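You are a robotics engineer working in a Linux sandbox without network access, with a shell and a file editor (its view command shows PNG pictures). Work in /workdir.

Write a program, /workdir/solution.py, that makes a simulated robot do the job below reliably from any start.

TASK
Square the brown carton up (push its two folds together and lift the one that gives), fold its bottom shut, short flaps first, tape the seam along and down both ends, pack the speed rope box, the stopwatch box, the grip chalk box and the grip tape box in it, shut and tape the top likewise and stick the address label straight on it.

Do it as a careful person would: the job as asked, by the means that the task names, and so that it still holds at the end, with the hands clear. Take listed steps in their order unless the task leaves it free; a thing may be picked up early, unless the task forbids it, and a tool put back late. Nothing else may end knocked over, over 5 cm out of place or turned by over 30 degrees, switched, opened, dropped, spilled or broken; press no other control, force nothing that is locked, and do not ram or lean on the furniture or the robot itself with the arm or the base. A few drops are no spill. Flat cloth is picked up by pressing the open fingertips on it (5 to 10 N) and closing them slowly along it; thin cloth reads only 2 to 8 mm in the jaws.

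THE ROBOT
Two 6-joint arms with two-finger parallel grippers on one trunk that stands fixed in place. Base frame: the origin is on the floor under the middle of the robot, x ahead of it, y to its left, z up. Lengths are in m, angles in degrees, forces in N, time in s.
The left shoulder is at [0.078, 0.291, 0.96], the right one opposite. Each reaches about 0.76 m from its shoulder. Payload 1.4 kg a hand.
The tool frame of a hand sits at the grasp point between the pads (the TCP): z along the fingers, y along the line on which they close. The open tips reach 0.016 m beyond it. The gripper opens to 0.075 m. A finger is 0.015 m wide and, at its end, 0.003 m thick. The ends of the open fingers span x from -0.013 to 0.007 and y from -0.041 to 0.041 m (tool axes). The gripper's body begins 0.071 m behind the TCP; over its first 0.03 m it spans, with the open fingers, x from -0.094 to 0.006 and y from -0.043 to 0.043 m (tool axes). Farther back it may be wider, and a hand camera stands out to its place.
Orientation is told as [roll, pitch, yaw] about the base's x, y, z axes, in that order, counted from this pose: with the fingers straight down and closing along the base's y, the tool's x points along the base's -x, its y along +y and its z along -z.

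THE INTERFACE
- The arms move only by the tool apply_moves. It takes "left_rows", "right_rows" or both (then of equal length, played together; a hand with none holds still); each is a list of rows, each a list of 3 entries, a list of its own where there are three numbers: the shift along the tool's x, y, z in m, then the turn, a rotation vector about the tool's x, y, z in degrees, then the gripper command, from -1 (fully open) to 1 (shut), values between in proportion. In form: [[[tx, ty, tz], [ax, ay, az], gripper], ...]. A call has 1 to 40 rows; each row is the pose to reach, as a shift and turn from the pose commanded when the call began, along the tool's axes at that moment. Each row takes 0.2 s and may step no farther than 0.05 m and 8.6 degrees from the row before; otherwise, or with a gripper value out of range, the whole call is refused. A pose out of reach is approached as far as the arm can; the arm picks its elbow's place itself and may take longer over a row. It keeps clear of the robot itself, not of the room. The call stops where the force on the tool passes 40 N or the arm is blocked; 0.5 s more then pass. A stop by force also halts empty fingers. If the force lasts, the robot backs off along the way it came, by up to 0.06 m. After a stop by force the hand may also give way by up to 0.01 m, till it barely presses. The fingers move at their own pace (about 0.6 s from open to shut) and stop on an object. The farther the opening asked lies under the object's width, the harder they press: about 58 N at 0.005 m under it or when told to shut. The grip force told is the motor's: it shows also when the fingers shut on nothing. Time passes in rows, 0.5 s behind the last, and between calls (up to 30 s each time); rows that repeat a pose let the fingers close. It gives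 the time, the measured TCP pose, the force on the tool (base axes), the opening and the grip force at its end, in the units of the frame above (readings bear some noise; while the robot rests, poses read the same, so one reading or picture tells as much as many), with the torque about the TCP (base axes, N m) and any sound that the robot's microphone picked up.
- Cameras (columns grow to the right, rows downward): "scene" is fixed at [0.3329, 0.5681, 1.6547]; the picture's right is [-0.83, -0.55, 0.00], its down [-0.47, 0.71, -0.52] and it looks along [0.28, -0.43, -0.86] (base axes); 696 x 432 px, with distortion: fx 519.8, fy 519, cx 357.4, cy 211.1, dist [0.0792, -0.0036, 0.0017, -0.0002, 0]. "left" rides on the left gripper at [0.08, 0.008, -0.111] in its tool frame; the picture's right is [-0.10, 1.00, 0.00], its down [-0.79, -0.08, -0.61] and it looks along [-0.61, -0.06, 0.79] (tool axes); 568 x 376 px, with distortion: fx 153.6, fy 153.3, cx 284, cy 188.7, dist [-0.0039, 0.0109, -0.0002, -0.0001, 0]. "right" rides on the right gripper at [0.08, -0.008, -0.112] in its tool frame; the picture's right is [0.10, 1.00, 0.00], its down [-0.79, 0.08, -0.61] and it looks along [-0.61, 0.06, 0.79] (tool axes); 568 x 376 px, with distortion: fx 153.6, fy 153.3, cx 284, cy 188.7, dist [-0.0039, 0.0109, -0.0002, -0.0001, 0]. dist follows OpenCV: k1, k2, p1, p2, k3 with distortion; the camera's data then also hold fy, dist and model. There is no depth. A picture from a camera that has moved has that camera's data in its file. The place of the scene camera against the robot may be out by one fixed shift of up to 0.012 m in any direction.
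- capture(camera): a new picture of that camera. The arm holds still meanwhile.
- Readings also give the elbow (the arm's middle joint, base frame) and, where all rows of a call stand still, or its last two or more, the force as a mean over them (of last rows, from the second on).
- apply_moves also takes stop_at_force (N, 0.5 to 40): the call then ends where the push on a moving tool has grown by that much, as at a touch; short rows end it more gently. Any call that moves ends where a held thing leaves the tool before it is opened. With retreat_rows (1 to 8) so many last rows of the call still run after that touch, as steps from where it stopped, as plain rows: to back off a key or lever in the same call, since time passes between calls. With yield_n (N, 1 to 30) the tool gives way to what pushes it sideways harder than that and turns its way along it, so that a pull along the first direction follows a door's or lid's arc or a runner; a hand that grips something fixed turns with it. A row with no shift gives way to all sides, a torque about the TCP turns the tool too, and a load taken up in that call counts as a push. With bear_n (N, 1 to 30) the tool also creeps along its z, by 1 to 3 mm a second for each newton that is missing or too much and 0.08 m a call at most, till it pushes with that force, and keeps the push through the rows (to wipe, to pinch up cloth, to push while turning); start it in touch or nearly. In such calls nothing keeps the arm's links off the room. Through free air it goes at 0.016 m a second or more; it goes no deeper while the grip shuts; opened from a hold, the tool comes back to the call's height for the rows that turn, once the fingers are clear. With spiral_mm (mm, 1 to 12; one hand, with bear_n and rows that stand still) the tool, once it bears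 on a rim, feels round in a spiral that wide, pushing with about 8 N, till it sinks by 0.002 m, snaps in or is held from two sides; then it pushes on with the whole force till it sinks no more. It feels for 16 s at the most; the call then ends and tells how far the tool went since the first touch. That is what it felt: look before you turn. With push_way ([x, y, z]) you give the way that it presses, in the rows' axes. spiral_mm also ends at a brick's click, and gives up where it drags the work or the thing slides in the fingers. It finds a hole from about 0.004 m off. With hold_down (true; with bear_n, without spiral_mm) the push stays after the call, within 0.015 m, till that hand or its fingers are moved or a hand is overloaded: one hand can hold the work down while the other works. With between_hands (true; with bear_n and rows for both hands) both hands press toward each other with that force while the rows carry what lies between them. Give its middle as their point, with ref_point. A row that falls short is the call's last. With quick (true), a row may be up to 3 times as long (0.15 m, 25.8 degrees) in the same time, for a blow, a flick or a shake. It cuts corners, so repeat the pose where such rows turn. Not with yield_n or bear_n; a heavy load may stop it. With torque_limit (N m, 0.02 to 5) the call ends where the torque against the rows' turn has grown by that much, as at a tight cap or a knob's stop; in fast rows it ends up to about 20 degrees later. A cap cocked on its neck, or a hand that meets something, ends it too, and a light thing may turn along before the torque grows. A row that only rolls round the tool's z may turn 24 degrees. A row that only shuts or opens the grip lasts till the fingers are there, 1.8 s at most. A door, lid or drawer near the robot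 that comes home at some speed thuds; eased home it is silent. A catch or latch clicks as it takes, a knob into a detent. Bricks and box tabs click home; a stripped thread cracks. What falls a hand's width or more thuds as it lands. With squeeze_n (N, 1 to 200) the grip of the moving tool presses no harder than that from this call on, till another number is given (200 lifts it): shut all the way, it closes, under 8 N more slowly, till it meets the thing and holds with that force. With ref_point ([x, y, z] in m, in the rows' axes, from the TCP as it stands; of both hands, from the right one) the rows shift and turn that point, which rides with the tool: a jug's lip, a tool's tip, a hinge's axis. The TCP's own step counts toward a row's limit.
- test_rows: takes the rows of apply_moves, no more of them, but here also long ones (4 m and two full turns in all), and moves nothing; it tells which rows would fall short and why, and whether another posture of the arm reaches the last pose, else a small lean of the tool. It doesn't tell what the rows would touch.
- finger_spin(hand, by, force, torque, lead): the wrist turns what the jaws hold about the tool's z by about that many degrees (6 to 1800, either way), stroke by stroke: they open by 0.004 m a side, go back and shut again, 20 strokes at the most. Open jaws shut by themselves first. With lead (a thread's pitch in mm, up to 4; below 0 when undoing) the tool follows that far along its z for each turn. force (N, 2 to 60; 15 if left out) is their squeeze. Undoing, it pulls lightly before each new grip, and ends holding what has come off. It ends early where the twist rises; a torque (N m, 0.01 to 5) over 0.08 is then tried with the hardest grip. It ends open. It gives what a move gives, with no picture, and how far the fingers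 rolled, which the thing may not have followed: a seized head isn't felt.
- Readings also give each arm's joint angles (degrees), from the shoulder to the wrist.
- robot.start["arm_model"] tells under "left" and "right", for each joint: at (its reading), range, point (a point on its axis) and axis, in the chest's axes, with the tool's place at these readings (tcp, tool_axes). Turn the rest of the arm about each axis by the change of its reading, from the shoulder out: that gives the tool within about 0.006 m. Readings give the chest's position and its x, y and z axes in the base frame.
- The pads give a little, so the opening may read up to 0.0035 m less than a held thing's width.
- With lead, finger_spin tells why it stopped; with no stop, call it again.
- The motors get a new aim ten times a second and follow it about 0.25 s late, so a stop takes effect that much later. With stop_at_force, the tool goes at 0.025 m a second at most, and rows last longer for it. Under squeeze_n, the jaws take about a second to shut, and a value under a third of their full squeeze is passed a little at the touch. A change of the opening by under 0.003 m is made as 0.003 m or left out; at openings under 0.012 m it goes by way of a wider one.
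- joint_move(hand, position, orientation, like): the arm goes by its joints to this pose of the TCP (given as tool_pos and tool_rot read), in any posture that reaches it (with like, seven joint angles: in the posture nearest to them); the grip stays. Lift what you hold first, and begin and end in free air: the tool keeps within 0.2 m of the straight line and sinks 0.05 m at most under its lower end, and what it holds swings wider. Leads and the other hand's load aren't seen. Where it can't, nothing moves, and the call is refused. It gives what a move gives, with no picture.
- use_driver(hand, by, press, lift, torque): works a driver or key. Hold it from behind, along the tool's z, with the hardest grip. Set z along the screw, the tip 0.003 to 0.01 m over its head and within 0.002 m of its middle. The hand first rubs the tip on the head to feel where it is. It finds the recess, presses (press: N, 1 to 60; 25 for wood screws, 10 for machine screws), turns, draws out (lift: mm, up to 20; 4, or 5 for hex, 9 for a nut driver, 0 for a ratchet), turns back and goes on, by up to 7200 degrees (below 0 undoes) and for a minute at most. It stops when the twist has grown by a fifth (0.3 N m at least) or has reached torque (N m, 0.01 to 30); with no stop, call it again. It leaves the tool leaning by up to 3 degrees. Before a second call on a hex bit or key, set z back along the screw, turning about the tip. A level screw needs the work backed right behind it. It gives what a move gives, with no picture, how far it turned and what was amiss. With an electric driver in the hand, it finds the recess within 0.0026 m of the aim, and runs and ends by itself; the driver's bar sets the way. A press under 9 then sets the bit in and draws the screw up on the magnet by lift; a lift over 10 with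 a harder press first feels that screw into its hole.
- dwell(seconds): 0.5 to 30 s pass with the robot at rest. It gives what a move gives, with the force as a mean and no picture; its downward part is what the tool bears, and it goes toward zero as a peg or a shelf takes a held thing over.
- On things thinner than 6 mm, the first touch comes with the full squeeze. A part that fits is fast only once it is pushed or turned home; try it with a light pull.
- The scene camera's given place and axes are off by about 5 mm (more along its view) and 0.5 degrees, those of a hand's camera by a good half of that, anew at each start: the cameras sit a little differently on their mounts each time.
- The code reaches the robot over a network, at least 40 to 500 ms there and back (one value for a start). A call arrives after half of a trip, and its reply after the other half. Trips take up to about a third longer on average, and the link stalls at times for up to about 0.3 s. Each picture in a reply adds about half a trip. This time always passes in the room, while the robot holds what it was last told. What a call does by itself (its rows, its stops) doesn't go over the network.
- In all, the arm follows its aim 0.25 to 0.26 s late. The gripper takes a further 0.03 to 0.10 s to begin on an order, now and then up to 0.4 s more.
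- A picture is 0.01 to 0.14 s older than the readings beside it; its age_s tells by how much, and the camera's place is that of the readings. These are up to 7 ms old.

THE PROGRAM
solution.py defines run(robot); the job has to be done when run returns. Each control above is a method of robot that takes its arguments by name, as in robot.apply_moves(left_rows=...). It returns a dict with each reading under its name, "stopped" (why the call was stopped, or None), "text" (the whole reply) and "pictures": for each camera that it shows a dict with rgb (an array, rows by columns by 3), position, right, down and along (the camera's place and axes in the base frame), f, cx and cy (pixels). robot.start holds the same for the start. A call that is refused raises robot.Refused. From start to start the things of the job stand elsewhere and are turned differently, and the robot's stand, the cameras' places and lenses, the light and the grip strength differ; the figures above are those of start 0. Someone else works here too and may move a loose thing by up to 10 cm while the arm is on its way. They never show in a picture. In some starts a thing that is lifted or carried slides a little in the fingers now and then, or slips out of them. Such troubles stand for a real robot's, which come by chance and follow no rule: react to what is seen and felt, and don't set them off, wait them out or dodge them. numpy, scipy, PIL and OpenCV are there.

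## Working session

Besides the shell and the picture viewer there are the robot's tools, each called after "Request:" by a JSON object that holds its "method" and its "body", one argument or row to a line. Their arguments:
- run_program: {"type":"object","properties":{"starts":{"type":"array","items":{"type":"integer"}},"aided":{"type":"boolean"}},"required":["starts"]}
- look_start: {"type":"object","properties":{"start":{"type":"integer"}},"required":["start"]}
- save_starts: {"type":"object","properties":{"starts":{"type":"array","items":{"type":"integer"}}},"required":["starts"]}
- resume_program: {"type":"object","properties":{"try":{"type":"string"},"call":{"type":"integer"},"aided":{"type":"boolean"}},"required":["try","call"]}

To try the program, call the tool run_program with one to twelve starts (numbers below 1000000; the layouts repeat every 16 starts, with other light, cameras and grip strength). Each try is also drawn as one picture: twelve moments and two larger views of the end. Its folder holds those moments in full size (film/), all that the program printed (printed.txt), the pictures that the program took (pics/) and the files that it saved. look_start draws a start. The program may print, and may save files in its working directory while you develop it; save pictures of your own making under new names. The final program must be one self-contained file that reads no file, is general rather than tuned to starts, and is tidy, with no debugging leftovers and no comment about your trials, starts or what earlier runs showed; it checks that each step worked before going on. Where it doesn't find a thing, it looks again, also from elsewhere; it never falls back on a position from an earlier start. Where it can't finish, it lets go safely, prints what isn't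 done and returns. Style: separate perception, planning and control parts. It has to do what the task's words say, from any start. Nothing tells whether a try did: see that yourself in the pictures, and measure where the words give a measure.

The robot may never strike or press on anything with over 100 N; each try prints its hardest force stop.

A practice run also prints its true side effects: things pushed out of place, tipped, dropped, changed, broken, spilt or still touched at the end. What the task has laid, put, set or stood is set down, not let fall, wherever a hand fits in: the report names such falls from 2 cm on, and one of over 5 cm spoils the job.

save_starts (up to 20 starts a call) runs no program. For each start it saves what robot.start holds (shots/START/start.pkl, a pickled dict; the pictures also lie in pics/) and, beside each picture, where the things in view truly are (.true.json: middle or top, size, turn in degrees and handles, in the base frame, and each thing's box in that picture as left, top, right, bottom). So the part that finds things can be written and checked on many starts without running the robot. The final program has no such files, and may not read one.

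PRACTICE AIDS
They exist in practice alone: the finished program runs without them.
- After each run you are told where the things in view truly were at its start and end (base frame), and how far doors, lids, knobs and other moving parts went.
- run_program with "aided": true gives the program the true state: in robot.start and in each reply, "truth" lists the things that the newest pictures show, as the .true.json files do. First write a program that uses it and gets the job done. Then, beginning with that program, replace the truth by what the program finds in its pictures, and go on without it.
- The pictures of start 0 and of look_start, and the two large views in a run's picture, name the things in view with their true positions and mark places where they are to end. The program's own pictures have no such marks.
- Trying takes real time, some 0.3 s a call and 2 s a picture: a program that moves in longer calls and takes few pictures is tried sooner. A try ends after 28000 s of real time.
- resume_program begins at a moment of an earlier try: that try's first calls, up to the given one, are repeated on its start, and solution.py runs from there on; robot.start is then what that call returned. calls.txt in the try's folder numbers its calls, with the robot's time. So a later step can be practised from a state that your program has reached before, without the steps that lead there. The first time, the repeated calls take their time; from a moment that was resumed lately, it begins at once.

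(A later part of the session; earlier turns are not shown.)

```bash
cd /workdir; python3 - <<'E'
import cv2,numpy as np
a=cv2.imread('shots/7/pics/000_scene.png'); b=cv2.imread('shots/4/pics/000_scene.png'); c=cv2.imread('shots/9/pics/000_scene.png')
def w(im,src):
    H=cv2.getPerspectiveTransform(np.float32(src),np.float32([[0,0],[800,0],[800,660],[0,660]]))
    return cv2.warpPerspective(im,H,(800,660),flags=cv2.INTER_CUBIC)
cv2.imwrite('v/a.png',np.hstack([w(b,[[30,182],[198,17],[280,145],[163,291]]),w(c,[[87,96],[256,3],[328,137],[206,255]])]))
E
```

```text
(no output)
```

View /workdir/v/a.png

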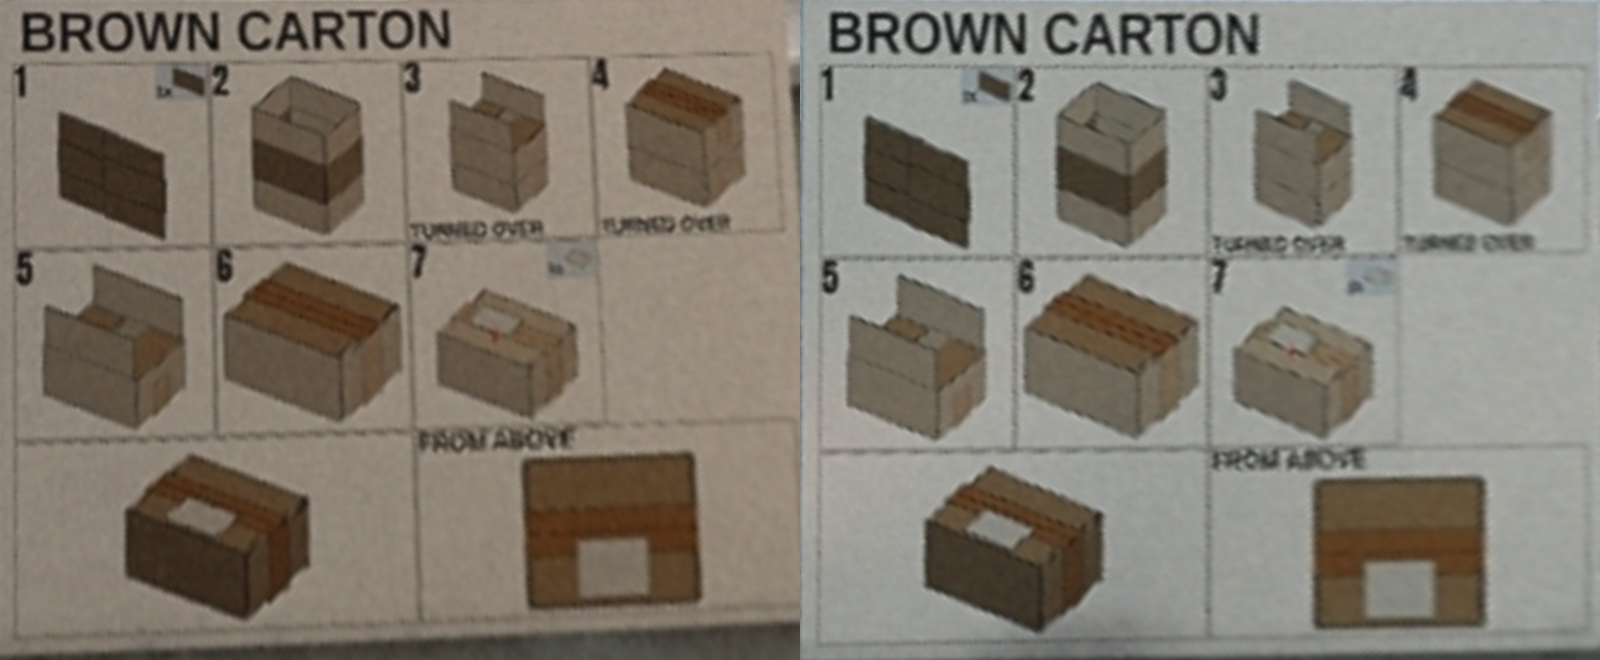

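Request:
{"method": "look_start", "body": {
  "start": 4
}}

```text
clock: 0.0
left_tool_pos: [0.2712, 0.4527, 0.9727]
left_tool_rot: [0.3, 0.7, 0.6]
left_ft_force: [0.0, 0.4, 0.6]
left_moment: [0.02, 0.02, -0.01]
left_width: 0.0749
left_gripper_force: 0.0
left_joint angles: [-30.7, 6.0, 0.0, 100.0, 74.4, 90.6, -30.0]
left_elbow: [0.1009, 0.3241, 1.2231]
right_tool_pos: [0.3148, -0.5393, 0.9343]
right_tool_rot: [-0.8, -0.2, -0.9]
right_ft_force: [0.2, -0.3, -0.6]
right_moment: [-0.01, 0.0, -0.02]
right_width: 0.0749
right_gripper_force: 0.0
right_joint angles: [-38.6, 24.5, 0.0, 85.0, 69.8, 90.5, -37.7]
right_elbow: [0.161, -0.3811, 1.2001]
chest position: [-0.0, -0.0001, 0.96]
chest axes: [[1.0, 0.0, 0.0], [0.0, 1.0, 0.0], [0.0, 0.0, 1.0]]
pictures: runs/002_start4/pics/000_scene.png, runs/002_start4/pics/000_right.png, runs/002_start4/pics/000_left.png
```

```bash
cd /workdir; cat > solution.py <<'E'
import numpy as np, os, sys, time, json
from scipy.spatial.transform import Rotation as Rot
R0=np.diag([-1.,1,-1])
def rpy(r): return Rot.from_euler('xyz',r,degrees=True).as_matrix()@R0
def run(robot):
    print(os.getcwd(), os.listdir('.'), sys.version, os.cpu_count())
    print([m for m in dir(robot) if not m.startswith('_')])
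    s=robot.start
    print(s.keys())
    print(json.dumps(s.get('truth'))[:300])
    cmd={h:(np.array(s[h+'_tool_pos']),rpy(s[h+'_tool_rot'])) for h in ('left','right')}
    def go(h,p,r,g=-1,**kw):
        p0,Ra=cmd[h]; Rb=rpy(r)
        d=Ra.T@(np.array(p)-p0); w=Rot.from_matrix(Ra.T@Rb).as_rotvec(degrees=True)
        n=int(max(np.linalg.norm(d)/0.035,np.linalg.norm(w)/8,1))+1
        rows=[[list(d*k/n),list(w*k/n),g] for k in range(1,n+1)]
        t=time.time()
        o=robot.apply_moves(**{h+'_rows':rows},**kw)
        cmd[h]=(np.array(p),Rb)
        print('go',h,p,r,'->',o[h+'_tool_pos'],o[h+'_tool_rot'],o[h+'_ft_force'],o['stopped'],list(o.get('pictures',{}).keys()),'real',time.time()-t,o['clock'])
        return o
    def cap(c):
        t=time.time(); o=robot.capture(camera=c); print('cap',c,time.time()-t,o.get('clock')); return o
    o=go('right',[0.5,-0.5,0.87],[0,0,0]); print(o['text']); print(o.keys())
    o=cap('right'); print(o['text']); print(json.dumps(o['truth']))
    o=go('right',[0.58,-0.5,0.84],[0,20,0]); cap('right')
    o=go('right',[0.65,-0.5,0.82],[0,20,0]); cap('right')
    o=go('right',[0.65,-0.5,0.9],[0,0,0])
    o=go('right',[0.68,-0.38,0.85],[0,0,0]); cap('right')
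    o=go('right',[0.65,-0.38,0.8],[0,-50,0]); cap('right')
    o=go('right',[0.6,-0.38,0.9],[0,0,0])
    print(robot.test_rows(right_rows=[[[-0.3,0,0],[0,0,0],-1]])['text'])
    cap('scene')
E
```

```text
(no output)
```

Request:
{"method": "run_program", "body": {
  "starts": [4],
  "aided": true
}}

```text
start 4: the program ran to its end; ended at 10 s after 14 calls; force stops 0; side effects: none; picture: runs/003_start4/film.png
truly, at the start (base frame, m): brown carton middle [0.519, -0.117, 0.724], turned -96.0 degrees; speed rope box middle [0.462, 0.234, 0.738], turned -10.0 degrees; brown carton inside top [0.477, -0.112, 0.8], turned -96.0 degrees; stopwatch box middle [0.499, 0.11, 0.734], turned 5.0 degrees; grip chalk box middle [0.677, 0.211, 0.738], turned -171.0 degrees; grip tape box middle [0.669, 0.11, 0.737], turned -22.0 degrees; address label middle [0.768, -0.39, 0.795], turned -82.0 degrees; red tape gun middle [0.551, -0.494, 0.749], turned 6.0 degrees; brown carton right bottom flap middle [0.42, -0.283, 0.726], turned to -0.0 degrees (shut 90.0, open 0.0); game ball middle [0.455, -0.815, 0.733], turned 90.0 degrees; brown carton back bottom flap middle [0.418, -0.257, 0.733], turned to 0.0 degrees (shut 90.0, open 0.0); brown carton back wall middle [0.504, -0.266, 0.733], turned to 178.0 degrees (shut 90.0, open 0.0); bearing clip middle [0.455, -0.879, 0.729], turned -90.0 degrees; rod grip middle [0.545, -0.842, 0.73], turned -32.0 degrees; brown carton back top flap middle [0.59, -0.275, 0.733], turned to 0.0 degrees (shut 90.0, open 0.0)
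truly, at the end (base frame, m): brown carton middle [0.519, -0.117, 0.724], turned -96.0 degrees; speed rope box middle [0.462, 0.234, 0.738], turned -10.0 degrees; brown carton inside top [0.477, -0.112, 0.8], turned -96.0 degrees; stopwatch box middle [0.499, 0.11, 0.734], turned 5.0 degrees; grip chalk box middle [0.677, 0.211, 0.738], turned -171.0 degrees; grip tape box middle [0.669, 0.11, 0.737], turned -22.0 degrees; address label middle [0.768, -0.39, 0.795], turned -82.0 degrees; brown carton right bottom flap middle [0.42, -0.283, 0.726], turned to -0.0 degrees (shut 90.0, open 0.0); brown carton back bottom flap middle [0.418, -0.257, 0.733], turned to 0.0 degrees (shut 90.0, open 0.0); brown carton back wall middle [0.504, -0.266, 0.733], turned to 178.0 degrees (shut 90.0, open 0.0); red tape gun middle [0.551, -0.494, 0.749], turned 6.0 degrees; brown carton back top flap middle [0.59, -0.275, 0.733], turned to 0.0 degrees (shut 90.0, open 0.0); brown carton front bottom flap middle [0.433, -0.108, 0.724], turned to 0.0 degrees (shut 90.0, open 0.0); brown carton left bottom flap middle [0.44, -0.083, 0.73], turned to 0.0 degrees (shut 90.0, open 0.0); brown carton left wall middle [0.522, -0.092, 0.73], turned to 2.0 degrees (shut 90.0, open 0.0); brown carton front top flap middle [0.605, -0.125, 0.724], turned to 0.0 degrees (shut 90.0, open 0.0)
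truly, parts that move: brown carton right bottom flap turns from 90 (shut) to 0 (open) degrees: -0 at the start, -0 to -0 on the way, -0 at the end; brown carton back bottom flap turns from 90 (shut) to 0 (open) degrees: 0 at the start, 0 to 0 on the way, 0 at the end; brown carton back wall turns from 90 (shut) to 0 (open) degrees: 178 at the start, 178 to 178 on the way, 178 at the end; brown carton back top flap turns from 90 (shut) to 0 (open) degrees: 0 at the start, 0 to 0 on the way, 0 at the end; brown carton right wall turns from 90 (shut) to 0 (open) degrees: 2 at the start, 2 to 2 on the way, 2 at the end; brown carton right top flap turns from 90 (shut) to 0 (open) degrees: -0 at the start, -0 to -0 on the way, -0 at the end; brown carton front bottom flap turns from 90 (shut) to 0 (open) degrees: 0 at the start, 0 to 0 on the way, 0 at the end; brown carton front top flap turns from 90 (shut) to 0 (open) degrees: 0 at the start, 0 to 0 on the way, 0 at the end
, -0.299, 0.726], "handles": [[0.613, -0.302, 0.726]], "moves": "turns", "axis": [-0.1, -0.99, 0.03], "pivot": [0.546, -0.295, 0.726], "now": -0.0, "shut_open": [90.0, 0.0]}, {"name": "brown carton back wall", "centre": [0.504, -0.266, 0.733], "moves": "turns", "axis": [-0.99, 0.1, 0.0], "pivot": [0.494, -0.365, 0.731], "now": 178.0, "shut_open": [90.0, 0.0]}, {"name": "brown carton right bottom flap", "centre": [0.42, -0.283, 0.726], "handles": [[0.392, -0.256, 0.726]], "moves": "turns", "axis": [0.1, 0.99, -0.03], "pivot": [0.458, -0.286, 0.726], "now": -0.0, "shut_open": [90.0, 0.0]}, {"name": "brown carton back top flap", "centre": [0.59, -0.275, 0.733], "handles": [[0.62, -0.278, 0.733]], "moves": "turns", "axis": [0.1, 0.99, 0.0], "pivot": [0.552, -0.271, 0.733], "now": 0.0, "shut_open": [90.0,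 0.0]}, {"name": "brown carton back bottom flap", "centre": [0.418, -0.257, 0.733], "handles": [[0.385, -0.286, 0.733]], "moves": "turns", "axis": [-0.1, -0.99, 0.0], "pivot": [0.456, -0.261, 0.733], "now": 0.0, "shut_open": [90.0, 0.0]}, {"name": "game ball", "centre": [0.455, -0.815, 0.733], "size": [0.02, 0.02, 0.02], "yaw": 90.0, "tilt": 0, "foot_top_z": [0.723, 0.743]}, {"name": "rod grip", "centre": [0.545, -0.842, 0.73], "size": [0.02, 0.02, 0.056], "yaw": -32.0, "tilt": 90, "foot_top_z": [0.72, 0.74]}]
go right [0.58, -0.5, 0.84] [0, 20, 0] -> [0.483, -0.5033, 0.8669] [0.2, 0.9, 0.5] [7.5, -3.5, 0.6] None [] real 0.37362170219421387 2.6
cap right 0.30587339401245117 None
go right [0.65, -0.5, 0.82] [0, 20, 0] -> [0.4849, -0.504, 0.8674] [0.1, 0.6, 0.4] [6.9, -3.8, 1.6] None [] real 0.3687474727630615 3.4
cap right 0.3174774646759033 None
go right [0.65, -0.5, 0.9] [0, 0, 0] -> [0.4521, -0.5033, 0.9444] [-0.7, -18.3, -1.0] [5.8, -2.6, 2.0] None [] real 0.553541898727417 4.7
go right [0.68, -0.38, 0.85] [0, 0, 0] -> [0.4955, -0.3811, 0.9154] [0.5, -19.9, 1.7] [-5.2, 1.7, 0.1] None [] real 0.624439001083374 6.0
cap right 0.49532032012939453 None
go right [0.65, -0.38, 0.8] [0, -50, 0] -> [0.4842, -0.3835, 0.8402] [-1.3, -65.6, 0.9] [1.8, 1.0, 2.5] None [] real 0.9028468132019043 8.0
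cap right 0.46118927001953125 None
go right [0.6, -0.38, 0.9] [0, 0, 0] -> [0.4198, -0.3845, 0.9324] [0.2, -23.9, -0.9] [-6.1, 0.6, -1.8] None [] real 0.8907616138458252 10.1
right hand would fall short: row 1 (row 1: joint 4 at its end (1 is at the shoulder); short by 0.142 m and 0.0 degrees; no clear posture reaches the last pose from here)
cap scene 0.45516109466552734 None
```

```bash
cd /workdir; ls -R runs/003_start4 | head -60; cut -c1-700 runs/003_start4/printed.txt | head -50; cat runs/003_start4/calls.txt | cut -c1-200
```

```text
runs/003_start4:
calls.txt
film
film.png
pics
printed.txt
solution.py

runs/003_start4/film:
00_0s.png
01_0s.png
02_6s.png
03_6s.png
04_6s.png
05_6s.png
06_10s.png
07_10s.png
08_10s.png
09_10s.png
10_10s.png
11_10s.png

runs/003_start4/pics:
000_left.json
000_left.png
000_right.json
000_right.png
000_scene.json
000_scene.png
002_right.json
002_right.png
004_right.json
004_right.png
006_right.json
006_right.png
010_right.json
010_right.png
012_right.json
012_right.png
015_scene.json
015_scene.png
/workdir/runs/003_start4 ['.link', 'solution.py', 'printed.txt', 'pics'] 3.13.15 (main, Aug  5 2026, 12:25:43) [GCC 15.3.0] 2
['Refused', 'start']
dict_keys(['stopped', 'text', 'clock', 'left_tool_pos', 'left_tool_rot', 'left_ft_force', 'left_moment', 'left_width', 'left_gripper_force', 'left_joint angles', 'left_elbow', 'right_tool_pos', 'right_tool_rot', 'right_ft_force', 'right_moment', 'right_width', 'right_gripper_force', 'right_joint angles', 'right_elbow', 'chest position', 'chest axes', 'truth', 'pictures', 'arm_model'])
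[{"name": "brown carton", "centre": [0.519, -0.117, 0.724], "size": [0.2, 0.096, 0.004], "yaw": -96.0, "tilt": 0, "foot_top_z": [0.722, 0.725]}, {"name": "speed rope box", "centre": [0.462, 0.234, 0.738], "size": [0.15, 0.048, 0.036], "yaw": -10.0, "tilt": 0, "foot_top_z": [0.72, 0.756]}, {"name": "
go right [0.5, -0.5, 0.87] [0, 0, 0] -> [0.4869, -0.5059, 0.8772] [-0.7, -1.0, 0.8] [-11.1, 4.2, -2.2] None [] real 0.8282716274261475 1.8
clock: 1.8
left_tool_pos: [0.2712, 0.4528, 0.9727]
left_tool_rot: [0.3, 0.7, 0.7]
left_ft_force: [1.0, -0.2, 0.7]
left_moment: [-0.04, -0.02, 0.0]
left_width: 0.0749
left_gripper_force: 0.0
left_joint angles: [-30.7, 6.0, 0.0, 100.0, 74.5, 90.6, -30.0]
left_elbow: [0.1009, 0.3241, 1.2231]
right_tool_pos: [0.4869, -0.5059, 0.8772]
right_tool_rot: [-0.7, -1.0, 0.8]
right_ft_force: [-11.1, 4.2, -2.2]
right_moment: [-0.05, -0.09, 0.07]
right_width: 0.0749
right_gripper_force: 0.1
right_joint angles: [-23.5, 66.5, 0.0, 25.1, 87.2, 90.2, -24.3]
right_elbow: [0.2998, -0.404, 1.0648]
right hand out of reach, approached as far as the arm can: row 6 (row 6: joint 4 at its end (1 is at the shoulder); short by 0.016 m and 0.0 degrees)
right joints allow a turn about the tool's z of: [10.0, -90.0]
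chest position: [-0.0, -0.0001, 0.96]
chest axes: [[1.0, 0.0001, 0.0], [-0.0001, 1.0, 0.0], [0.0, 0.0, 1.0]]
dict_keys(['stopped', 'text', 'clock', 'left_tool_pos', 'left_tool_rot', 'left_ft_force', 'left_moment', 'left_width', 'left_gripper_force', 'left_joint angles', 'left_elbow', 'right_tool_pos', 'right_tool_rot', 'right_ft_force', 'right_moment', 'right_width', 'right_gripper_force', 'right_joint angles', 'right_elbow', 'right hand out of reach, approached as far as the arm can', "right joints allow a turn about the tool's z of", 'chest position', 'chest axes', 'truth', 'pictures'])
cap right 0.37195253372192383 None
taken
[{"name": "brown carton", "centre": [0.519, -0.117, 0.724], "size": [0.2, 0.096, 0.004], "yaw": -96.0, "tilt": 0, "foot_top_z": [0.722, 0.725]}, {"name": "speed rope box", "centre": [0.462, 0.234, 0.738], "size": [0.15, 0.048, 0.036], "yaw": -10.0, "tilt": 0, "foot_top_z": [0.72, 0.756]}, {"name": "brown carton inside", "top": [0.477, -0.112, 0.8], "size": [0.188, 0.138], "yaw": -96.0}, {"name": "stopwatch box", "centre": [0.499, 0.11, 0.734], "size": [0.085, 0.056, 0.028], "yaw": 5.0, "tilt": 0, "foot_top_z": [0.72, 0.748]}, {"name": "grip chalk box", "centre": [0.677, 0.211, 0.738], "size": [0.07, 0.052, 0.036], "yaw": -171.0, "tilt": 0, "foot_top_z": [0.72, 0.756]}, {"name": "grip tape bo
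go right [0.58, -0.5, 0.84] [0, 20, 0] -> [0.483, -0.5033, 0.8669] [0.2, 0.9, 0.5] [7.5, -3.5, 0.6] None [] real 0.37362170219421387 2.6
cap right 0.30587339401245117 None
go right [0.65, -0.5, 0.82] [0, 20, 0] -> [0.4849, -0.504, 0.8674] [0.1, 0.6, 0.4] [6.9, -3.8, 1.6] None [] real 0.3687474727630615 3.4
cap right 0.3174774646759033 None
go right [0.65, -0.5, 0.9] [0, 0, 0] -> [0.4521, -0.5033, 0.9444] [-0.7, -18.3, -1.0] [5.8, -2.6, 2.0] None [] real 0.553541898727417 4.7
go right [0.68, -0.38, 0.85] [0, 0, 0] -> [0.4955, -0.3811, 0.9154] [0.5, -19.9, 1.7] [-5.2, 1.7, 0.1] None [] real 0.624439001083374 6.0
cap right 0.49532032012939453 None
go right [0.65, -0.38, 0.8] [0, -50, 0] -> [0.4842, -0.3835, 0.8402] [-1.3, -65.6, 0.9] [1.8, 1.0, 2.5] None [] real 0.9028468132019043 8.0
cap right 0.46118927001953125 None
go right [0.6, -0.38, 0.9] [0, 0, 0] -> [0.4198, -0.3845, 0.9324] [0.2, -23.9, -0.9] [-6.1, 0.6, -1.8] None [] real 0.8907616138458252 10.1
right hand would fall short: row 1 (row 1: joint 4 at its end (1 is at the shoulder); short by 0.142 m and 0.0 degrees; no clear posture reaches the last pose from here)
cap scene 0.45516109466552734 None
1 1.8 s apply_moves
2 1.8 s capture
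3 2.6 s apply_moves
4 2.6 s capture
5 3.4 s apply_moves
6 3.5 s capture
7 4.7 s apply_moves
8 6.0 s apply_moves
9 6.1 s capture
10 8.0 s apply_moves
11 8.1 s capture
12 10.1 s apply_moves
13 10.1 s test_rows
14 10.2 s capture
```

View /workdir/runs/003_start4/film.png

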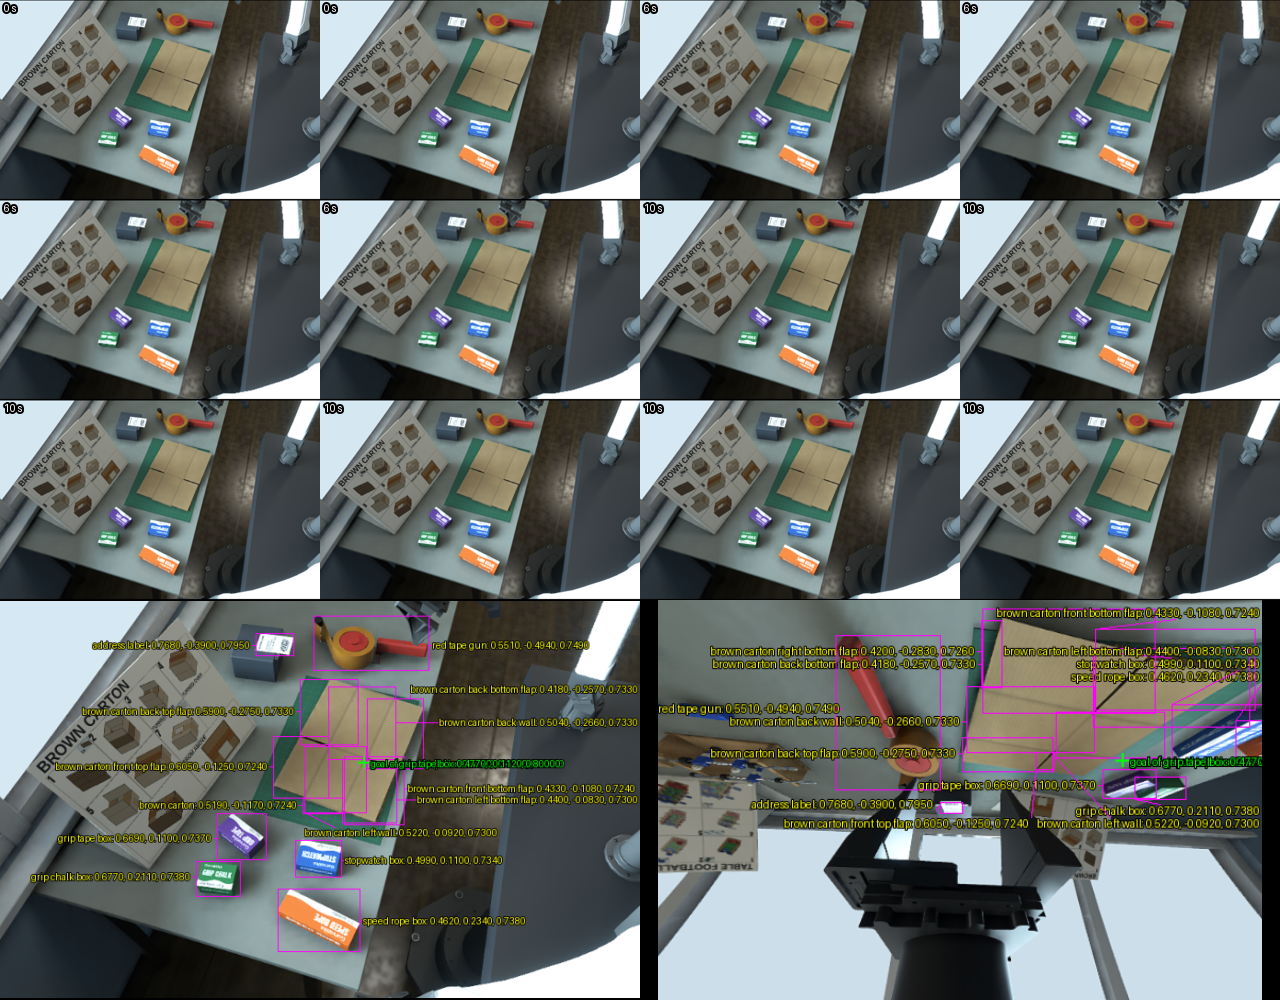

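```bash
cd /workdir; mkdir -p dev; cat > dev/kin0.py <<'E'
import pickle,numpy as np
from scipy.spatial.transform import Rotation as Rot
np.set_printoptions(precision=4,suppress=True)
for st in (0,4,9):
  s=pickle.load(open(f'shots/{st}/start.pkl','rb'))
  for h in ('left','right'):
    m=s['arm_model'][h]
    P=np.array(m['point']);A=np.array(m['axis']);tcp=np.array(m['tcp']);R=np.array(m['tool_axes']).T
    q=np.array(m['at']); ref=np.array([0,0,0,0,0,90,0.])
    for i in range(7):
        if i==2: continue
        r=Rot.from_rotvec(A[i]/np.linalg.norm(A[i])*np.radians(ref[i]-q[i])).as_matrix()
        for j in range(i+1,7):
            P[j]=P[i]+r@(P[j]-P[i]);A[j]=r@A[j]
        tcp=P[i]+r@(tcp-P[i]);R=r@R
    if st==0: print(h);print(np.hstack([P,A]))
    print(tcp,R.ravel())
E
python3 dev/kin0.py
```

```text
left
[[ 0.06    0.3    -0.0409  0.      0.     -1.    ]
 [ 0.08    0.3     0.      0.      1.      0.    ]
 [ 0.08    0.3     0.      0.      0.      0.    ]
 [ 0.08    0.3     0.264   0.      1.     -0.    ]
 [ 0.02    0.3     0.509   0.      1.      0.    ]
 [-0.0195  0.3     0.583  -1.      0.      0.    ]
 [ 0.02    0.3     0.6183 -0.      0.     -1.    ]]
[0.064  0.3    0.7493] [ 1.     -0.0001  0.      0.0001  1.     -0.     -0.0001  0.0001  1.    ]
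right
[[ 0.06   -0.3    -0.0409  0.      0.      1.    ]
 [ 0.08   -0.2999  0.      0.      1.      0.    ]
 [ 0.08   -0.2999  0.      0.      0.      0.    ]
 [ 0.08   -0.3     0.264   0.      1.      0.    ]
 [ 0.0201 -0.3     0.509   0.      1.     -0.    ]
 [-0.0194 -0.3     0.583   1.     -0.      0.0001]
 [ 0.0201 -0.3     0.6183 -0.0001  0.      1.    ]]
[ 0.0641 -0.3     0.7493] [ 1.     -0.     -0.0001 -0.      1.      0.      0.0001 -0.      1.    ]
[0.0641 0.3    0.7493] [ 1. -0. -0. -0.  1.  0. -0. -0.  1.]
[ 0.064  -0.3     0.7492] [ 1.      0.0002 -0.     -0.0002  1.     -0.      0.      0.0001  1.    ]
[0.0639 0.3    0.7493] [ 1.      0.0001 -0.     -0.0002  1.      0.0001  0.0001 -0.0001  1.    ]
[ 0.0641 -0.2999  0.7493] [ 1.      0.      0.     -0.      1.     -0.     -0.0001  0.0001  1.    ]
```

```bash
cd /workdir; cat > dev/kit.py <<'E'
import numpy as np, cv2, pickle, os, json
from scipy.spatial.transform import Rotation as Rot
np.set_printoptions(precision=4,suppress=True,linewidth=200)
A=lambda *a: np.array(a,float)
DOWN=np.diag([-1.,1,-1])
HANDS=('left','right')
def rx(a): c,s=np.cos(np.radians(a)),np.sin(np.radians(a)); return np.array([[1,0,0],[0,c,-s],[0,s,c]])
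def ry(a): c,s=np.cos(np.radians(a)),np.sin(np.radians(a)); return np.array([[c,0,s],[0,1,0],[-s,0,c]])
def rz(a): c,s=np.cos(np.radians(a)),np.sin(np.radians(a)); return np.array([[c,-s,0],[s,c,0],[0,0,1]])
def rpy(r,p=None,y=None):
    if p is None: r,p,y=r
    return rz(y)@ry(p)@rx(r)@DOWN
def to_rpy(R): return Rot.from_matrix(R@DOWN).as_euler('xyz',degrees=True)
def rotvec(R): return Rot.from_matrix(R).as_rotvec(degrees=True)
def rotm(v): return Rot.from_rotvec(np.asarray(v,float),degrees=True).as_matrix()
def unit(v): v=np.asarray(v,float); return v/np.linalg.norm(v)
def wrap(a): return (a+180)%360-180
def frame(z,x):
    z=unit(z); x=unit(np.asarray(x,float)-z*np.dot(x,z)); return np.column_stack([x,np.cross(z,x),z])
LO=A(-148,-88,2,-88,2,-118); HI=A(173,118,175,88,178,118)
TCP=A(0.044,0,0.1663)
def fk(h,q,links=False):
    s=1 if h=='right' else -1
    R=rz(s*q[0]); p0=A(0.06,-0.3*s,0.96)+R@A(0.02,0,0)
    R=R@ry(q[1]); p1=p0+R@A(0,0,0.264)
    R=R@ry(q[2]); p2=p1+R@A(-0.06,0,0.245)
    R=R@ry(q[3]); p3=p2+R@A(0,0,0.074)
    R=R@rx(s*(q[4]-90))@rz(s*q[5]); p=p3+R@TCP
    return (p,R,[p0,p1,p2,p3]) if links else (p,R)
def ik(h,p,R):
    s=1 if h=='right' else -1
    w=np.asarray(p)-R@TCP-A(0.06,-0.3*s,0.96)
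    a1=np.degrees(np.arctan2(w[1],w[0])); M=rz(-a1)@R
    a6=np.degrees(np.arcsin(np.clip(-M[1,2],-1,1))); pit=np.degrees(np.arctan2(M[0,2],M[2,2]))
    N=(ry(pit)@rx(a6)).T@M; a7=np.degrees(np.arctan2(N[1,0],N[0,0]))
    r=np.hypot(w[0],w[1])-0.02-0.074*np.sin(np.radians(pit)); z=w[2]-0.074*np.cos(np.radians(pit))
    l1,l2=0.264,np.hypot(0.06,0.245); c=(r*r+z*z-l1*l1-l2*l2)/(2*l1*l2)
    if abs(c)>1: return None
    b=np.arccos(c); q2=np.degrees(np.arctan2(r,z)-np.arctan2(l2*np.sin(b),l1+l2*np.cos(b)))
    q4=np.degrees(b+np.arctan2(0.06,0.245))
    return A(s*a1,q2,q4,wrap(pit-q2-q4),90+s*a6,s*a7)
def margin(h,p,R):
    q=ik(h,p,R)
    return -99 if q is None else min((q-LO).min(),(HI-q).min(),q[2]-14)
def q6(o,h): q=o[h+'_joint angles']; return A(q[0],q[1],*q[3:])
class Cam:
    def __init__(s,d):
        s.p=np.array(d['position'],float); s.R=np.column_stack([d['right'],d['down'],d['along']]).astype(float)
        u,_,v=np.linalg.svd(s.R); s.R=u@v
        s.K=np.array([[d['f'],0,d['cx']],[0,d.get('fy',d['f']),d['cy']],[0,0,1.]]); s.D=np.array(d.get('dist',[0]*5),float)
        s.rgb=d.get('rgb')
    def project(s,P):
        P=np.asarray(P,float); c=(P.reshape(-1,3)-s.p)@s.R; x=c[:,0]/c[:,2]; y=c[:,1]/c[:,2]
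        k1,k2,p1,p2,k3=s.D; r=x*x+y*y; g=1+r*(k1+r*(k2+r*k3))
        u=x*g+2*p1*x*y+p2*(r+2*x*x); v=y*g+p1*(r+2*y*y)+2*p2*x*y
        return np.stack([u*s.K[0,0]+s.K[0,2],v*s.K[1,1]+s.K[1,2]],-1).reshape(P.shape[:-1]+(2,))
    def rays(s,uv):
        n=cv2.undistortPointsIter(np.asarray(uv,float).reshape(-1,1,2),s.K,s.D,None,None,(3,30,1e-7)).reshape(-1,2)
        return np.column_stack([n,np.ones(len(n))])@s.R.T
    def on_z(s,uv,z):
        d=s.rays(uv); return s.p+d*((z-s.p[2])/d[:,2])[:,None]
def load_cam(path):
    d=json.load(open(path.replace('.png','.json'))); d['rgb']=cv2.imread(path)[...,::-1].copy(); return Cam(d)
class Bot:
    def __init__(s,robot,state=None):
        s.r=robot; s.o=robot.start; s.n=0; s.truth={}; s.note(s.o); s.mem={}
        if state: s.__dict__.update(pickle.load(open(state,'rb')))
        else:
            s.cmd={h:s.pose(h) for h in HANDS}; s.g={h:-1. for h in HANDS}
    def save(s,name):
        pickle.dump({k:v for k,v in s.__dict__.items() if k!='r'},open(name+'.pkl','wb')); print('CHECKPOINT',name,'call',s.n)
    def note(s,o):
        for t in o.get('truth',[]): s.truth[t['name'].replace('brown carton','C')]=t
    def call(s,name,**k):
        s.n+=1
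        o=getattr(s.r,name)(**k); s.note(o)
        if 'left_tool_pos' in o: s.o=o
        extra=[l for l in o['text'].split('\n') if not l.startswith(('left_','right_','chest','clock','taken')) and 'joints allow' not in l]
        if extra or o.get('stopped'): print('   !!',s.n,o.get('stopped'),extra)
        return o
    def pose(s,h): return np.array(s.o[h+'_tool_pos']),rpy(s.o[h+'_tool_rot'])
    def cap(s,c): return Cam(s.call('capture',camera=c)['pictures'][c])
    def show(s,h,tag=''):
        p,R=s.pose(h); pc,Rc=s.cmd[h]
        print(f"{s.n} t={s.o['clock']} {tag} {h[0]} {p} {np.round(to_rpy(R))} err {np.round((p-pc)*1e3,1)} {np.round(rotvec(R@Rc.T),1)} F {s.o[h+'_ft_force']} w {s.o[h+'_width']} q {np.round(q6(s.o,h))}")
    def path(s,v=0.03,w=7.,hold=0,quiet=False,opts={},**ways):
        """ways: hand=[(p,R[,g]),...]; equal lengths"""
        tr={h:[] for h in ways}; cur={h:(*s.cmd[h],s.g[h]) for h in ways}
        for i in range(len(next(iter(ways.values())))):
            nxt={}; n=1
            for h in ways:
                t=ways[h][i]; nxt[h]=(np.asarray(t[0],float) if t[0] is not None else cur[h][0],t[1] if t[1] is not None else cur[h][1],t[2] if len(t)>2 else cur[h][2])
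                n=max(n,int(np.ceil(max(np.linalg.norm(nxt[h][0]-cur[h][0])/v,np.linalg.norm(rotvec(cur[h][1].T@nxt[h][1]))/w)-1e-6)))
            for h in ways:
                (pa,Ra,ga),(pb,Rb,gb)=cur[h],nxt[h]; rv=rotvec(Ra.T@Rb)
                tr[h]+=[(pa+(pb-pa)*k/n,Ra@rotm(rv*k/n),gb) for k in range(1,n+1)]
            cur=nxt
        for h in ways:
            tr[h]+=[tr[h][-1]]*hold
            m=[margin(h,p,R) for p,R,_ in tr[h]]
            if min(m)<0: k=int(np.argmin(m)); print('   ?? reach',h,k,tr[h][k][0],to_rpy(tr[h][k][1]),ik(h,*tr[h][k][:2]))
        N=len(next(iter(tr.values())))
        for a in range(0,N,40):
            k={}
            for h in ways:
                p0,R0=s.cmd[h]; k[h+'_rows']=[[(R0.T@(p-p0)).tolist(),rotvec(R0.T@R).tolist(),float(g)] for p,R,g in tr[h][a:a+40]]
            o=s.call('apply_moves',**k,**opts)
            for h in ways:
                p,R,g=tr[h][a:a+40][-1]; s.cmd[h]=(p,R); s.g[h]=g
                if o['stopped'] or any('out of reach' in l and h in l for l in o['text'].split('\n')): s.cmd[h]=s.pose(h)
            if o['stopped']: break
        if not quiet:
            for h in ways: s.show(h)
        return o
    def go(s,h,p=None,R=None,g=None,**k): return s.path(**{h:[(p,R,s.g[h] if g is None else g)]},**k)
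    def rel(s,h,d,**k): return s.go(h,s.cmd[h][0]+np.asarray(d,float),**k)
    def jgo(s,h,p,R):
        q=ik(h,p,R)
        if margin(h,p,R)<0: print('   ?? jreach',h,p,q)
        o=s.call('joint_move',hand=h,position=list(map(float,p)),orientation=to_rpy(R).tolist(),like=[q[0],q[1],0,*q[2:]])
        s.cmd[h]=(np.asarray(p,float),R); s.show(h,'J'); return o
def tile(paths,out,cols=2,scale=1,crop=None,flip=False):
    ims=[]
    for p in paths:
        im=cv2.imread(p) if isinstance(p,str) else p
        if crop: im=im[crop[1]:crop[3],crop[0]:crop[2]]
        if isinstance(p,str) and flip and 'scene' not in p: im=im[::-1,::-1]
        im=cv2.resize(im,None,fx=scale,fy=scale,interpolation=cv2.INTER_CUBIC if scale>=1 else cv2.INTER_AREA)
        if isinstance(p,str): cv2.putText(im,os.path.basename(p)[:-4],(4,14),0,0.5,(0,255,255),1)
        ims.append(im)
    H=max(i.shape[0] for i in ims); W=max(i.shape[1] for i in ims); rows=-(-len(ims)//cols)
    o=np.zeros((rows*H,cols*W,3),np.uint8)
    for k,i in enumerate(ims): o[k//cols*H:k//cols*H+i.shape[0],k%cols*W:k%cols*W+i.shape[1]]=i
    cv2.imwrite(out,o)
E
cat > dev/t.py <<'E'
#!/usr/bin/env python3
"""tile pictures of the newest (or given) run: t.py [-r run] [-s scale] [-c cols] [-x l,t,r,b] filter..."""
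import sys,glob,argparse; sys.path.insert(0,'/workdir/dev')
from kit import *
a=argparse.ArgumentParser(); a.add_argument('-r'); a.add_argument('-s',type=float,default=1); a.add_argument('-c',type=int,default=2); a.add_argument('-x'); a.add_argument('-n',type=int,default=1); a.add_argument('-N',type=int,default=9999); a.add_argument('-o',default='a'); a.add_argument('f',nargs='*'); a=a.parse_args()
run=sorted(glob.glob('/workdir/runs/'+(a.r+'_*' if a.r else '*')))[-1]
fs=[f for f in sorted(glob.glob(run+'/pics/*.png')) if (not a.f or any(x in os.path.basename(f) for x in a.f)) and a.n<=int(os.path.basename(f).split('_')[0])<=a.N]
print(run,len(fs)); tile(fs,f'/workdir/v/{a.o}.png',a.c,a.s,list(map(int,a.x.split(','))) if a.x else None,flip=True)
E
chmod +x dev/t.py
python3 - <<'E'
import sys; sys.path.insert(0,'dev')
from kit import *
s=pickle.load(open('shots/4/start.pkl','rb'))
for h in HANDS:
    q=q6(s,h); p,R=fk(h,q); print(p,s[h+'_tool_pos'],to_rpy(R),s[h+'_tool_rot'],ik(h,p,R),q)
# reach table
for pit in (0,-15,-30,-45,-60,-75,-90):
    print('pitch',pit,end=': ')
    for z in (0.73,0.8,0.9,1.0,1.1):
        xs=[x for x in np.arange(0.1,0.9,0.01) if margin('right',A(x,-0.3,z),rpy(0,pit,0))>2]
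        print(f'z{z}: {min(xs):.2f}-{max(xs):.2f}' if xs else f'z{z}: none',end='  ')
    print()
E
cat > solution.py <<'E'
import sys; sys.path.insert(0,'/workdir/dev')
from kit import *
def run(robot):
    b=Bot(robot); h='right'
    b.go(h,A(0.5,-0.5,0.93),rpy(0,-20,0)); b.cap(h)
    b.go(h,A(0.62,-0.5,0.84),rpy(0,-20,0)); b.cap(h)
    b.go(h,A(0.68,-0.5,0.82),rpy(0,-30,0)); b.cap(h)
    b.go(h,A(0.66,-0.47,0.85),rpy(0,-30,0)@rz(90)); b.cap(h)
    b.go(h,A(0.66,-0.53,0.85),rpy(0,-30,0)@rz(-80)); b.cap(h)
    b.go(h,A(0.72,-0.39,0.86),rpy(0,-45,0)); b.cap(h)
    b.go(h,A(0.72,-0.39,0.86),rpy(0,-60,0)@rz(90)); b.cap(h)
    b.go(h,A(0.5,-0.5,0.84),rpy(0,-20,0)); b.cap(h)
    b.cap('scene')
E
```

```text
[0.2713 0.4531 0.9729] [0.2712, 0.4527, 0.9727] [0.3196 0.6464 0.6997] [0.3, 0.7, 0.6] [-30.7   6.  100.   74.4  90.6 -30. ] [-30.7   6.  100.   74.4  90.6 -30. ]
[ 0.3147 -0.5396  0.9345] [0.3148, -0.5393, 0.9343] [-0.8237 -0.2481 -0.9013] [-0.8, -0.2, -0.9] [-38.6  24.5  85.   69.8  90.5 -37.7] [-38.6  24.5  85.   69.8  90.5 -37.7]
pitch 0: z0.73: 0.13-0.55  z0.8: 0.10-0.54  z0.9: 0.10-0.50  z1.0: 0.17-0.39  z1.1: none  
pitch -15: z0.73: 0.20-0.61  z0.8: 0.15-0.60  z0.9: 0.10-0.58  z1.0: 0.14-0.52  z1.1: none  
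pitch -30: z0.73: 0.26-0.67  z0.8: 0.23-0.67  z0.9: 0.11-0.64  z1.0: 0.12-0.60  z1.1: 0.20-0.51  
pitch -45: z0.73: 0.31-0.73  z0.8: 0.31-0.73  z0.9: 0.18-0.71  z1.0: 0.15-0.67  z1.1: 0.15-0.60  
pitch -60: z0.73: 0.42-0.77  z0.8: 0.36-0.78  z0.9: 0.25-0.77  z1.0: 0.19-0.74  z1.1: 0.19-0.68  
pitch -75: z0.73: 0.55-0.80  z0.8: 0.49-0.81  z0.9: 0.39-0.81  z1.0: 0.26-0.79  z1.1: 0.21-0.75  
pitch -90: z0.73: 0.66-0.80  z0.8: 0.64-0.82  z0.9: 0.54-0.83  z1.0: 0.37-0.82  z1.1: 0.25-0.80  
```

Request:
{"method": "run_program", "body": {
  "starts": [4],
  "aided": true
}}

```text
start 4: the program ran to its end; ended at 13 s after 17 calls; force stops 0; side effects: none; picture: runs/004_start4/film.png
truly, at the start (base frame, m): brown carton middle [0.519, -0.117, 0.724], turned -96.0 degrees; speed rope box middle [0.462, 0.234, 0.738], turned -10.0 degrees; brown carton inside top [0.477, -0.112, 0.8], turned -96.0 degrees; stopwatch box middle [0.499, 0.11, 0.734], turned 5.0 degrees; grip chalk box middle [0.677, 0.211, 0.738], turned -171.0 degrees; grip tape box middle [0.669, 0.11, 0.737], turned -22.0 degrees; address label middle [0.768, -0.39, 0.795], turned -82.0 degrees; red tape gun middle [0.551, -0.494, 0.749], turned 6.0 degrees; brown carton right bottom flap middle [0.42, -0.283, 0.726], turned to -0.0 degrees (shut 90.0, open 0.0); game ball middle [0.455, -0.815, 0.733], turned 90.0 degrees; brown carton back bottom flap middle [0.418, -0.257, 0.733], turned to 0.0 degrees (shut 90.0, open 0.0); brown carton back wall middle [0.504, -0.266, 0.733], turned to 178.0 degrees (shut 90.0, open 0.0); bearing clip middle [0.455, -0.879, 0.729], turned -90.0 degrees; rod grip middle [0.545, -0.842, 0.73], turned -32.0 degrees; brown carton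 back top flap middle [0.59, -0.275, 0.733], turned to 0.0 degrees (shut 90.0, open 0.0)
truly, at the end (base frame, m): brown carton middle [0.519, -0.117, 0.724], turned -96.0 degrees; speed rope box middle [0.462, 0.234, 0.738], turned -10.0 degrees; brown carton inside top [0.477, -0.112, 0.8], turned -96.0 degrees; stopwatch box middle [0.499, 0.11, 0.734], turned 5.0 degrees; grip chalk box middle [0.677, 0.211, 0.738], turned -171.0 degrees; grip tape box middle [0.669, 0.11, 0.737], turned -22.0 degrees; address label middle [0.768, -0.39, 0.795], turned -82.0 degrees; red tape gun middle [0.551, -0.494, 0.749], turned 6.0 degrees; brown carton right wall middle [0.502, -0.291, 0.726], turned to 2.0 degrees (shut 90.0, open 0.0); brown carton right top flap middle [0.584, -0.299, 0.726], turned to -0.0 degrees (shut 90.0, open 0.0); brown carton right bottom flap middle [0.42, -0.283, 0.726], turned to -0.0 degrees (shut 90.0, open 0.0); brown carton back wall middle [0.504, -0.266, 0.733], turned to 178.0 degrees (shut 90.0, open 0.0); brown carton back top flap middle [0.59, -0.275, 0.733], turned to 0.0 degrees (shut 90.0, open 0.0); brown carton back bottom flap middle [0.418, -0.257, 0.733], turned to 0.0 degrees (shut 90.0, open 0.0); label feeder middle [0.809, -0.385, 0.757], turned -82.0 degrees; rod grip middle [0.545, -0.842, 0.73], turned -32.0 degrees
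truly, parts that move: brown carton right bottom flap turns from 90 (shut) to 0 (open) degrees: -0 at the start, -0 to -0 on the way, -0 at the end; brown carton back bottom flap turns from 90 (shut) to 0 (open) degrees: 0 at the start, 0 to 0 on the way, 0 at the end; brown carton back wall turns from 90 (shut) to 0 (open) degrees: 178 at the start, 178 to 178 on the way, 178 at the end; brown carton back top flap turns from 90 (shut) to 0 (open) degrees: 0 at the start, 0 to 0 on the way, 0 at the end; brown carton right wall turns from 90 (shut) to 0 (open) degrees: 2 at the start, 2 to 2 on the way, 2 at the end; brown carton right top flap turns from 90 (shut) to 0 (open) degrees: -0 at the start, -0 to -0 on the way, -0 at the end; brown carton front top flap turns from 90 (shut) to 0 (open) degrees: 0 at the start, 0 to 0 on the way, 0 at the end; brown carton left top flap turns from 90 (shut) to 0 (open) degrees: 0 at the start, 0 to 0 on the way, 0 at the end
1 t=2.0  r [ 0.4896 -0.5015  0.9328] [ -1. -19.   1.] err [-10.4  -1.5   2.8] [-0.7  1.2  0.7] F [-10.7, 4.7, -3.6] w 0.0749 q [-26.  40.  61.  62.  82. -25.]
   ?? reach right 3 [ 0.596 -0.5    0.858] [  0. -20.   0.] None
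   !! 3 None ["right hand out of reach, approached as far as the arm can: row 4 (row 4: the arm can't take that pose from this posture; short by 0.03 m and 0.0 degrees)"]
3 t=3.4  r [ 0.5717 -0.5038  0.8743] [  0. -20.   1.] err [0. 0. 0.] [0. 0. 0.] F [-0.6, -0.2, 0.4] w 0.0749 q [-22.  71.  16.  74.  82. -22.]
   ?? reach right 0 [ 0.5934 -0.503   0.8634] [ -0.0089 -22.16     0.4835] None
   !! 5 None ["right hand out of reach, approached as far as the arm can: row 1 (row 1: the arm can't take that pose from this posture; short by 0.021 m and 2.0 degrees)"]
5 t=4.2  r [ 0.578  -0.506   0.8888] [ -1. -23.   1.] err [0. 0. 0.] [0. 0. 0.] F [-3.9, 0.3, 3.3] w 0.0749 q [-22.  70.  16.  72.  82. -21.]
   ?? reach right 0 [ 0.5843 -0.5032  0.8858] [  2.4179 -22.92    -6.8596] None
   !! 7 None ["right hand out of reach, approached as far as the arm can: row 1 (row 1: the arm can't take that pose from this posture; short by 0.005 m and 4.0 degrees)"]
7 t=5.1  r [ 0.5781 -0.5034  0.8814] [  1. -22.  -3.] err [0. 0. 0.] [0. 0. 0.] F [-3.3, 0.5, 1.0] w 0.0749 q [-22.  71.  16.  73.  82. -18.]
   ?? reach right 0 [ 0.5849 -0.5056  0.8788] [ -2.7318 -22.4637   4.7231] None
9 t=8.1  r [ 0.6525 -0.5283  0.8463] [-28.  -6.  78.] err [-7.5  1.7 -3.7] [ 1.4  1.2 -3.2] F [2.1, -0.4, 2.7] w 0.0749 q [-20.  69.  32.  51.  81. -94.]
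   ?? reach right 2 [ 0.675  -0.495   0.8525] [-29.0898 -17.5269  65.2431] None
   !! 11 None ['right hand out of reach, approached as far as the arm can: row 6 (row 6: the arm is stretched; short by 0.013 m and 7.0 degrees)']
11 t=9.9  r [ 0.6854 -0.4744  0.8623] [-28. -26.  54.] err [0. 0. 0.] [0. 0. 0.] F [-4.6, 0.2, 2.5] w 0.0749 q [-15.  76.  17.  51.  79. -59.]
   ?? reach right 0 [ 0.6871 -0.4702  0.8622] [-24.9279 -29.9459  47.9117] None
   !! 13 None ['right hand out of reach, approached as far as the arm can: row 2 (row 2: the arm is stretched; short by 0.006 m and 7.0 degrees)']
13 t=11.0  r [ 0.6801 -0.467   0.8468] [-23. -29.  47.] err [0. 0. 0.] [0. 0. 0.] F [-6.0, 0.7, 1.7] w 0.0749 q [-15.  77.  17.  51.  78. -52.]
15 t=13.0  r [ 0.5038 -0.4938  0.821 ] [  2. -19.   1.] err [  3.8   6.2 -19. ] [1.7 0.8 1.3] F [6.9, -4.3, -2.5] w 0.0749 q [-25.  47.  74.  42.  80. -24.]
```

```bash
cd /workdir; dev/t.py -s 1.6 -c 3 -x 130,40,440,290 right
```

```text
/workdir/runs/004_start4 8
```

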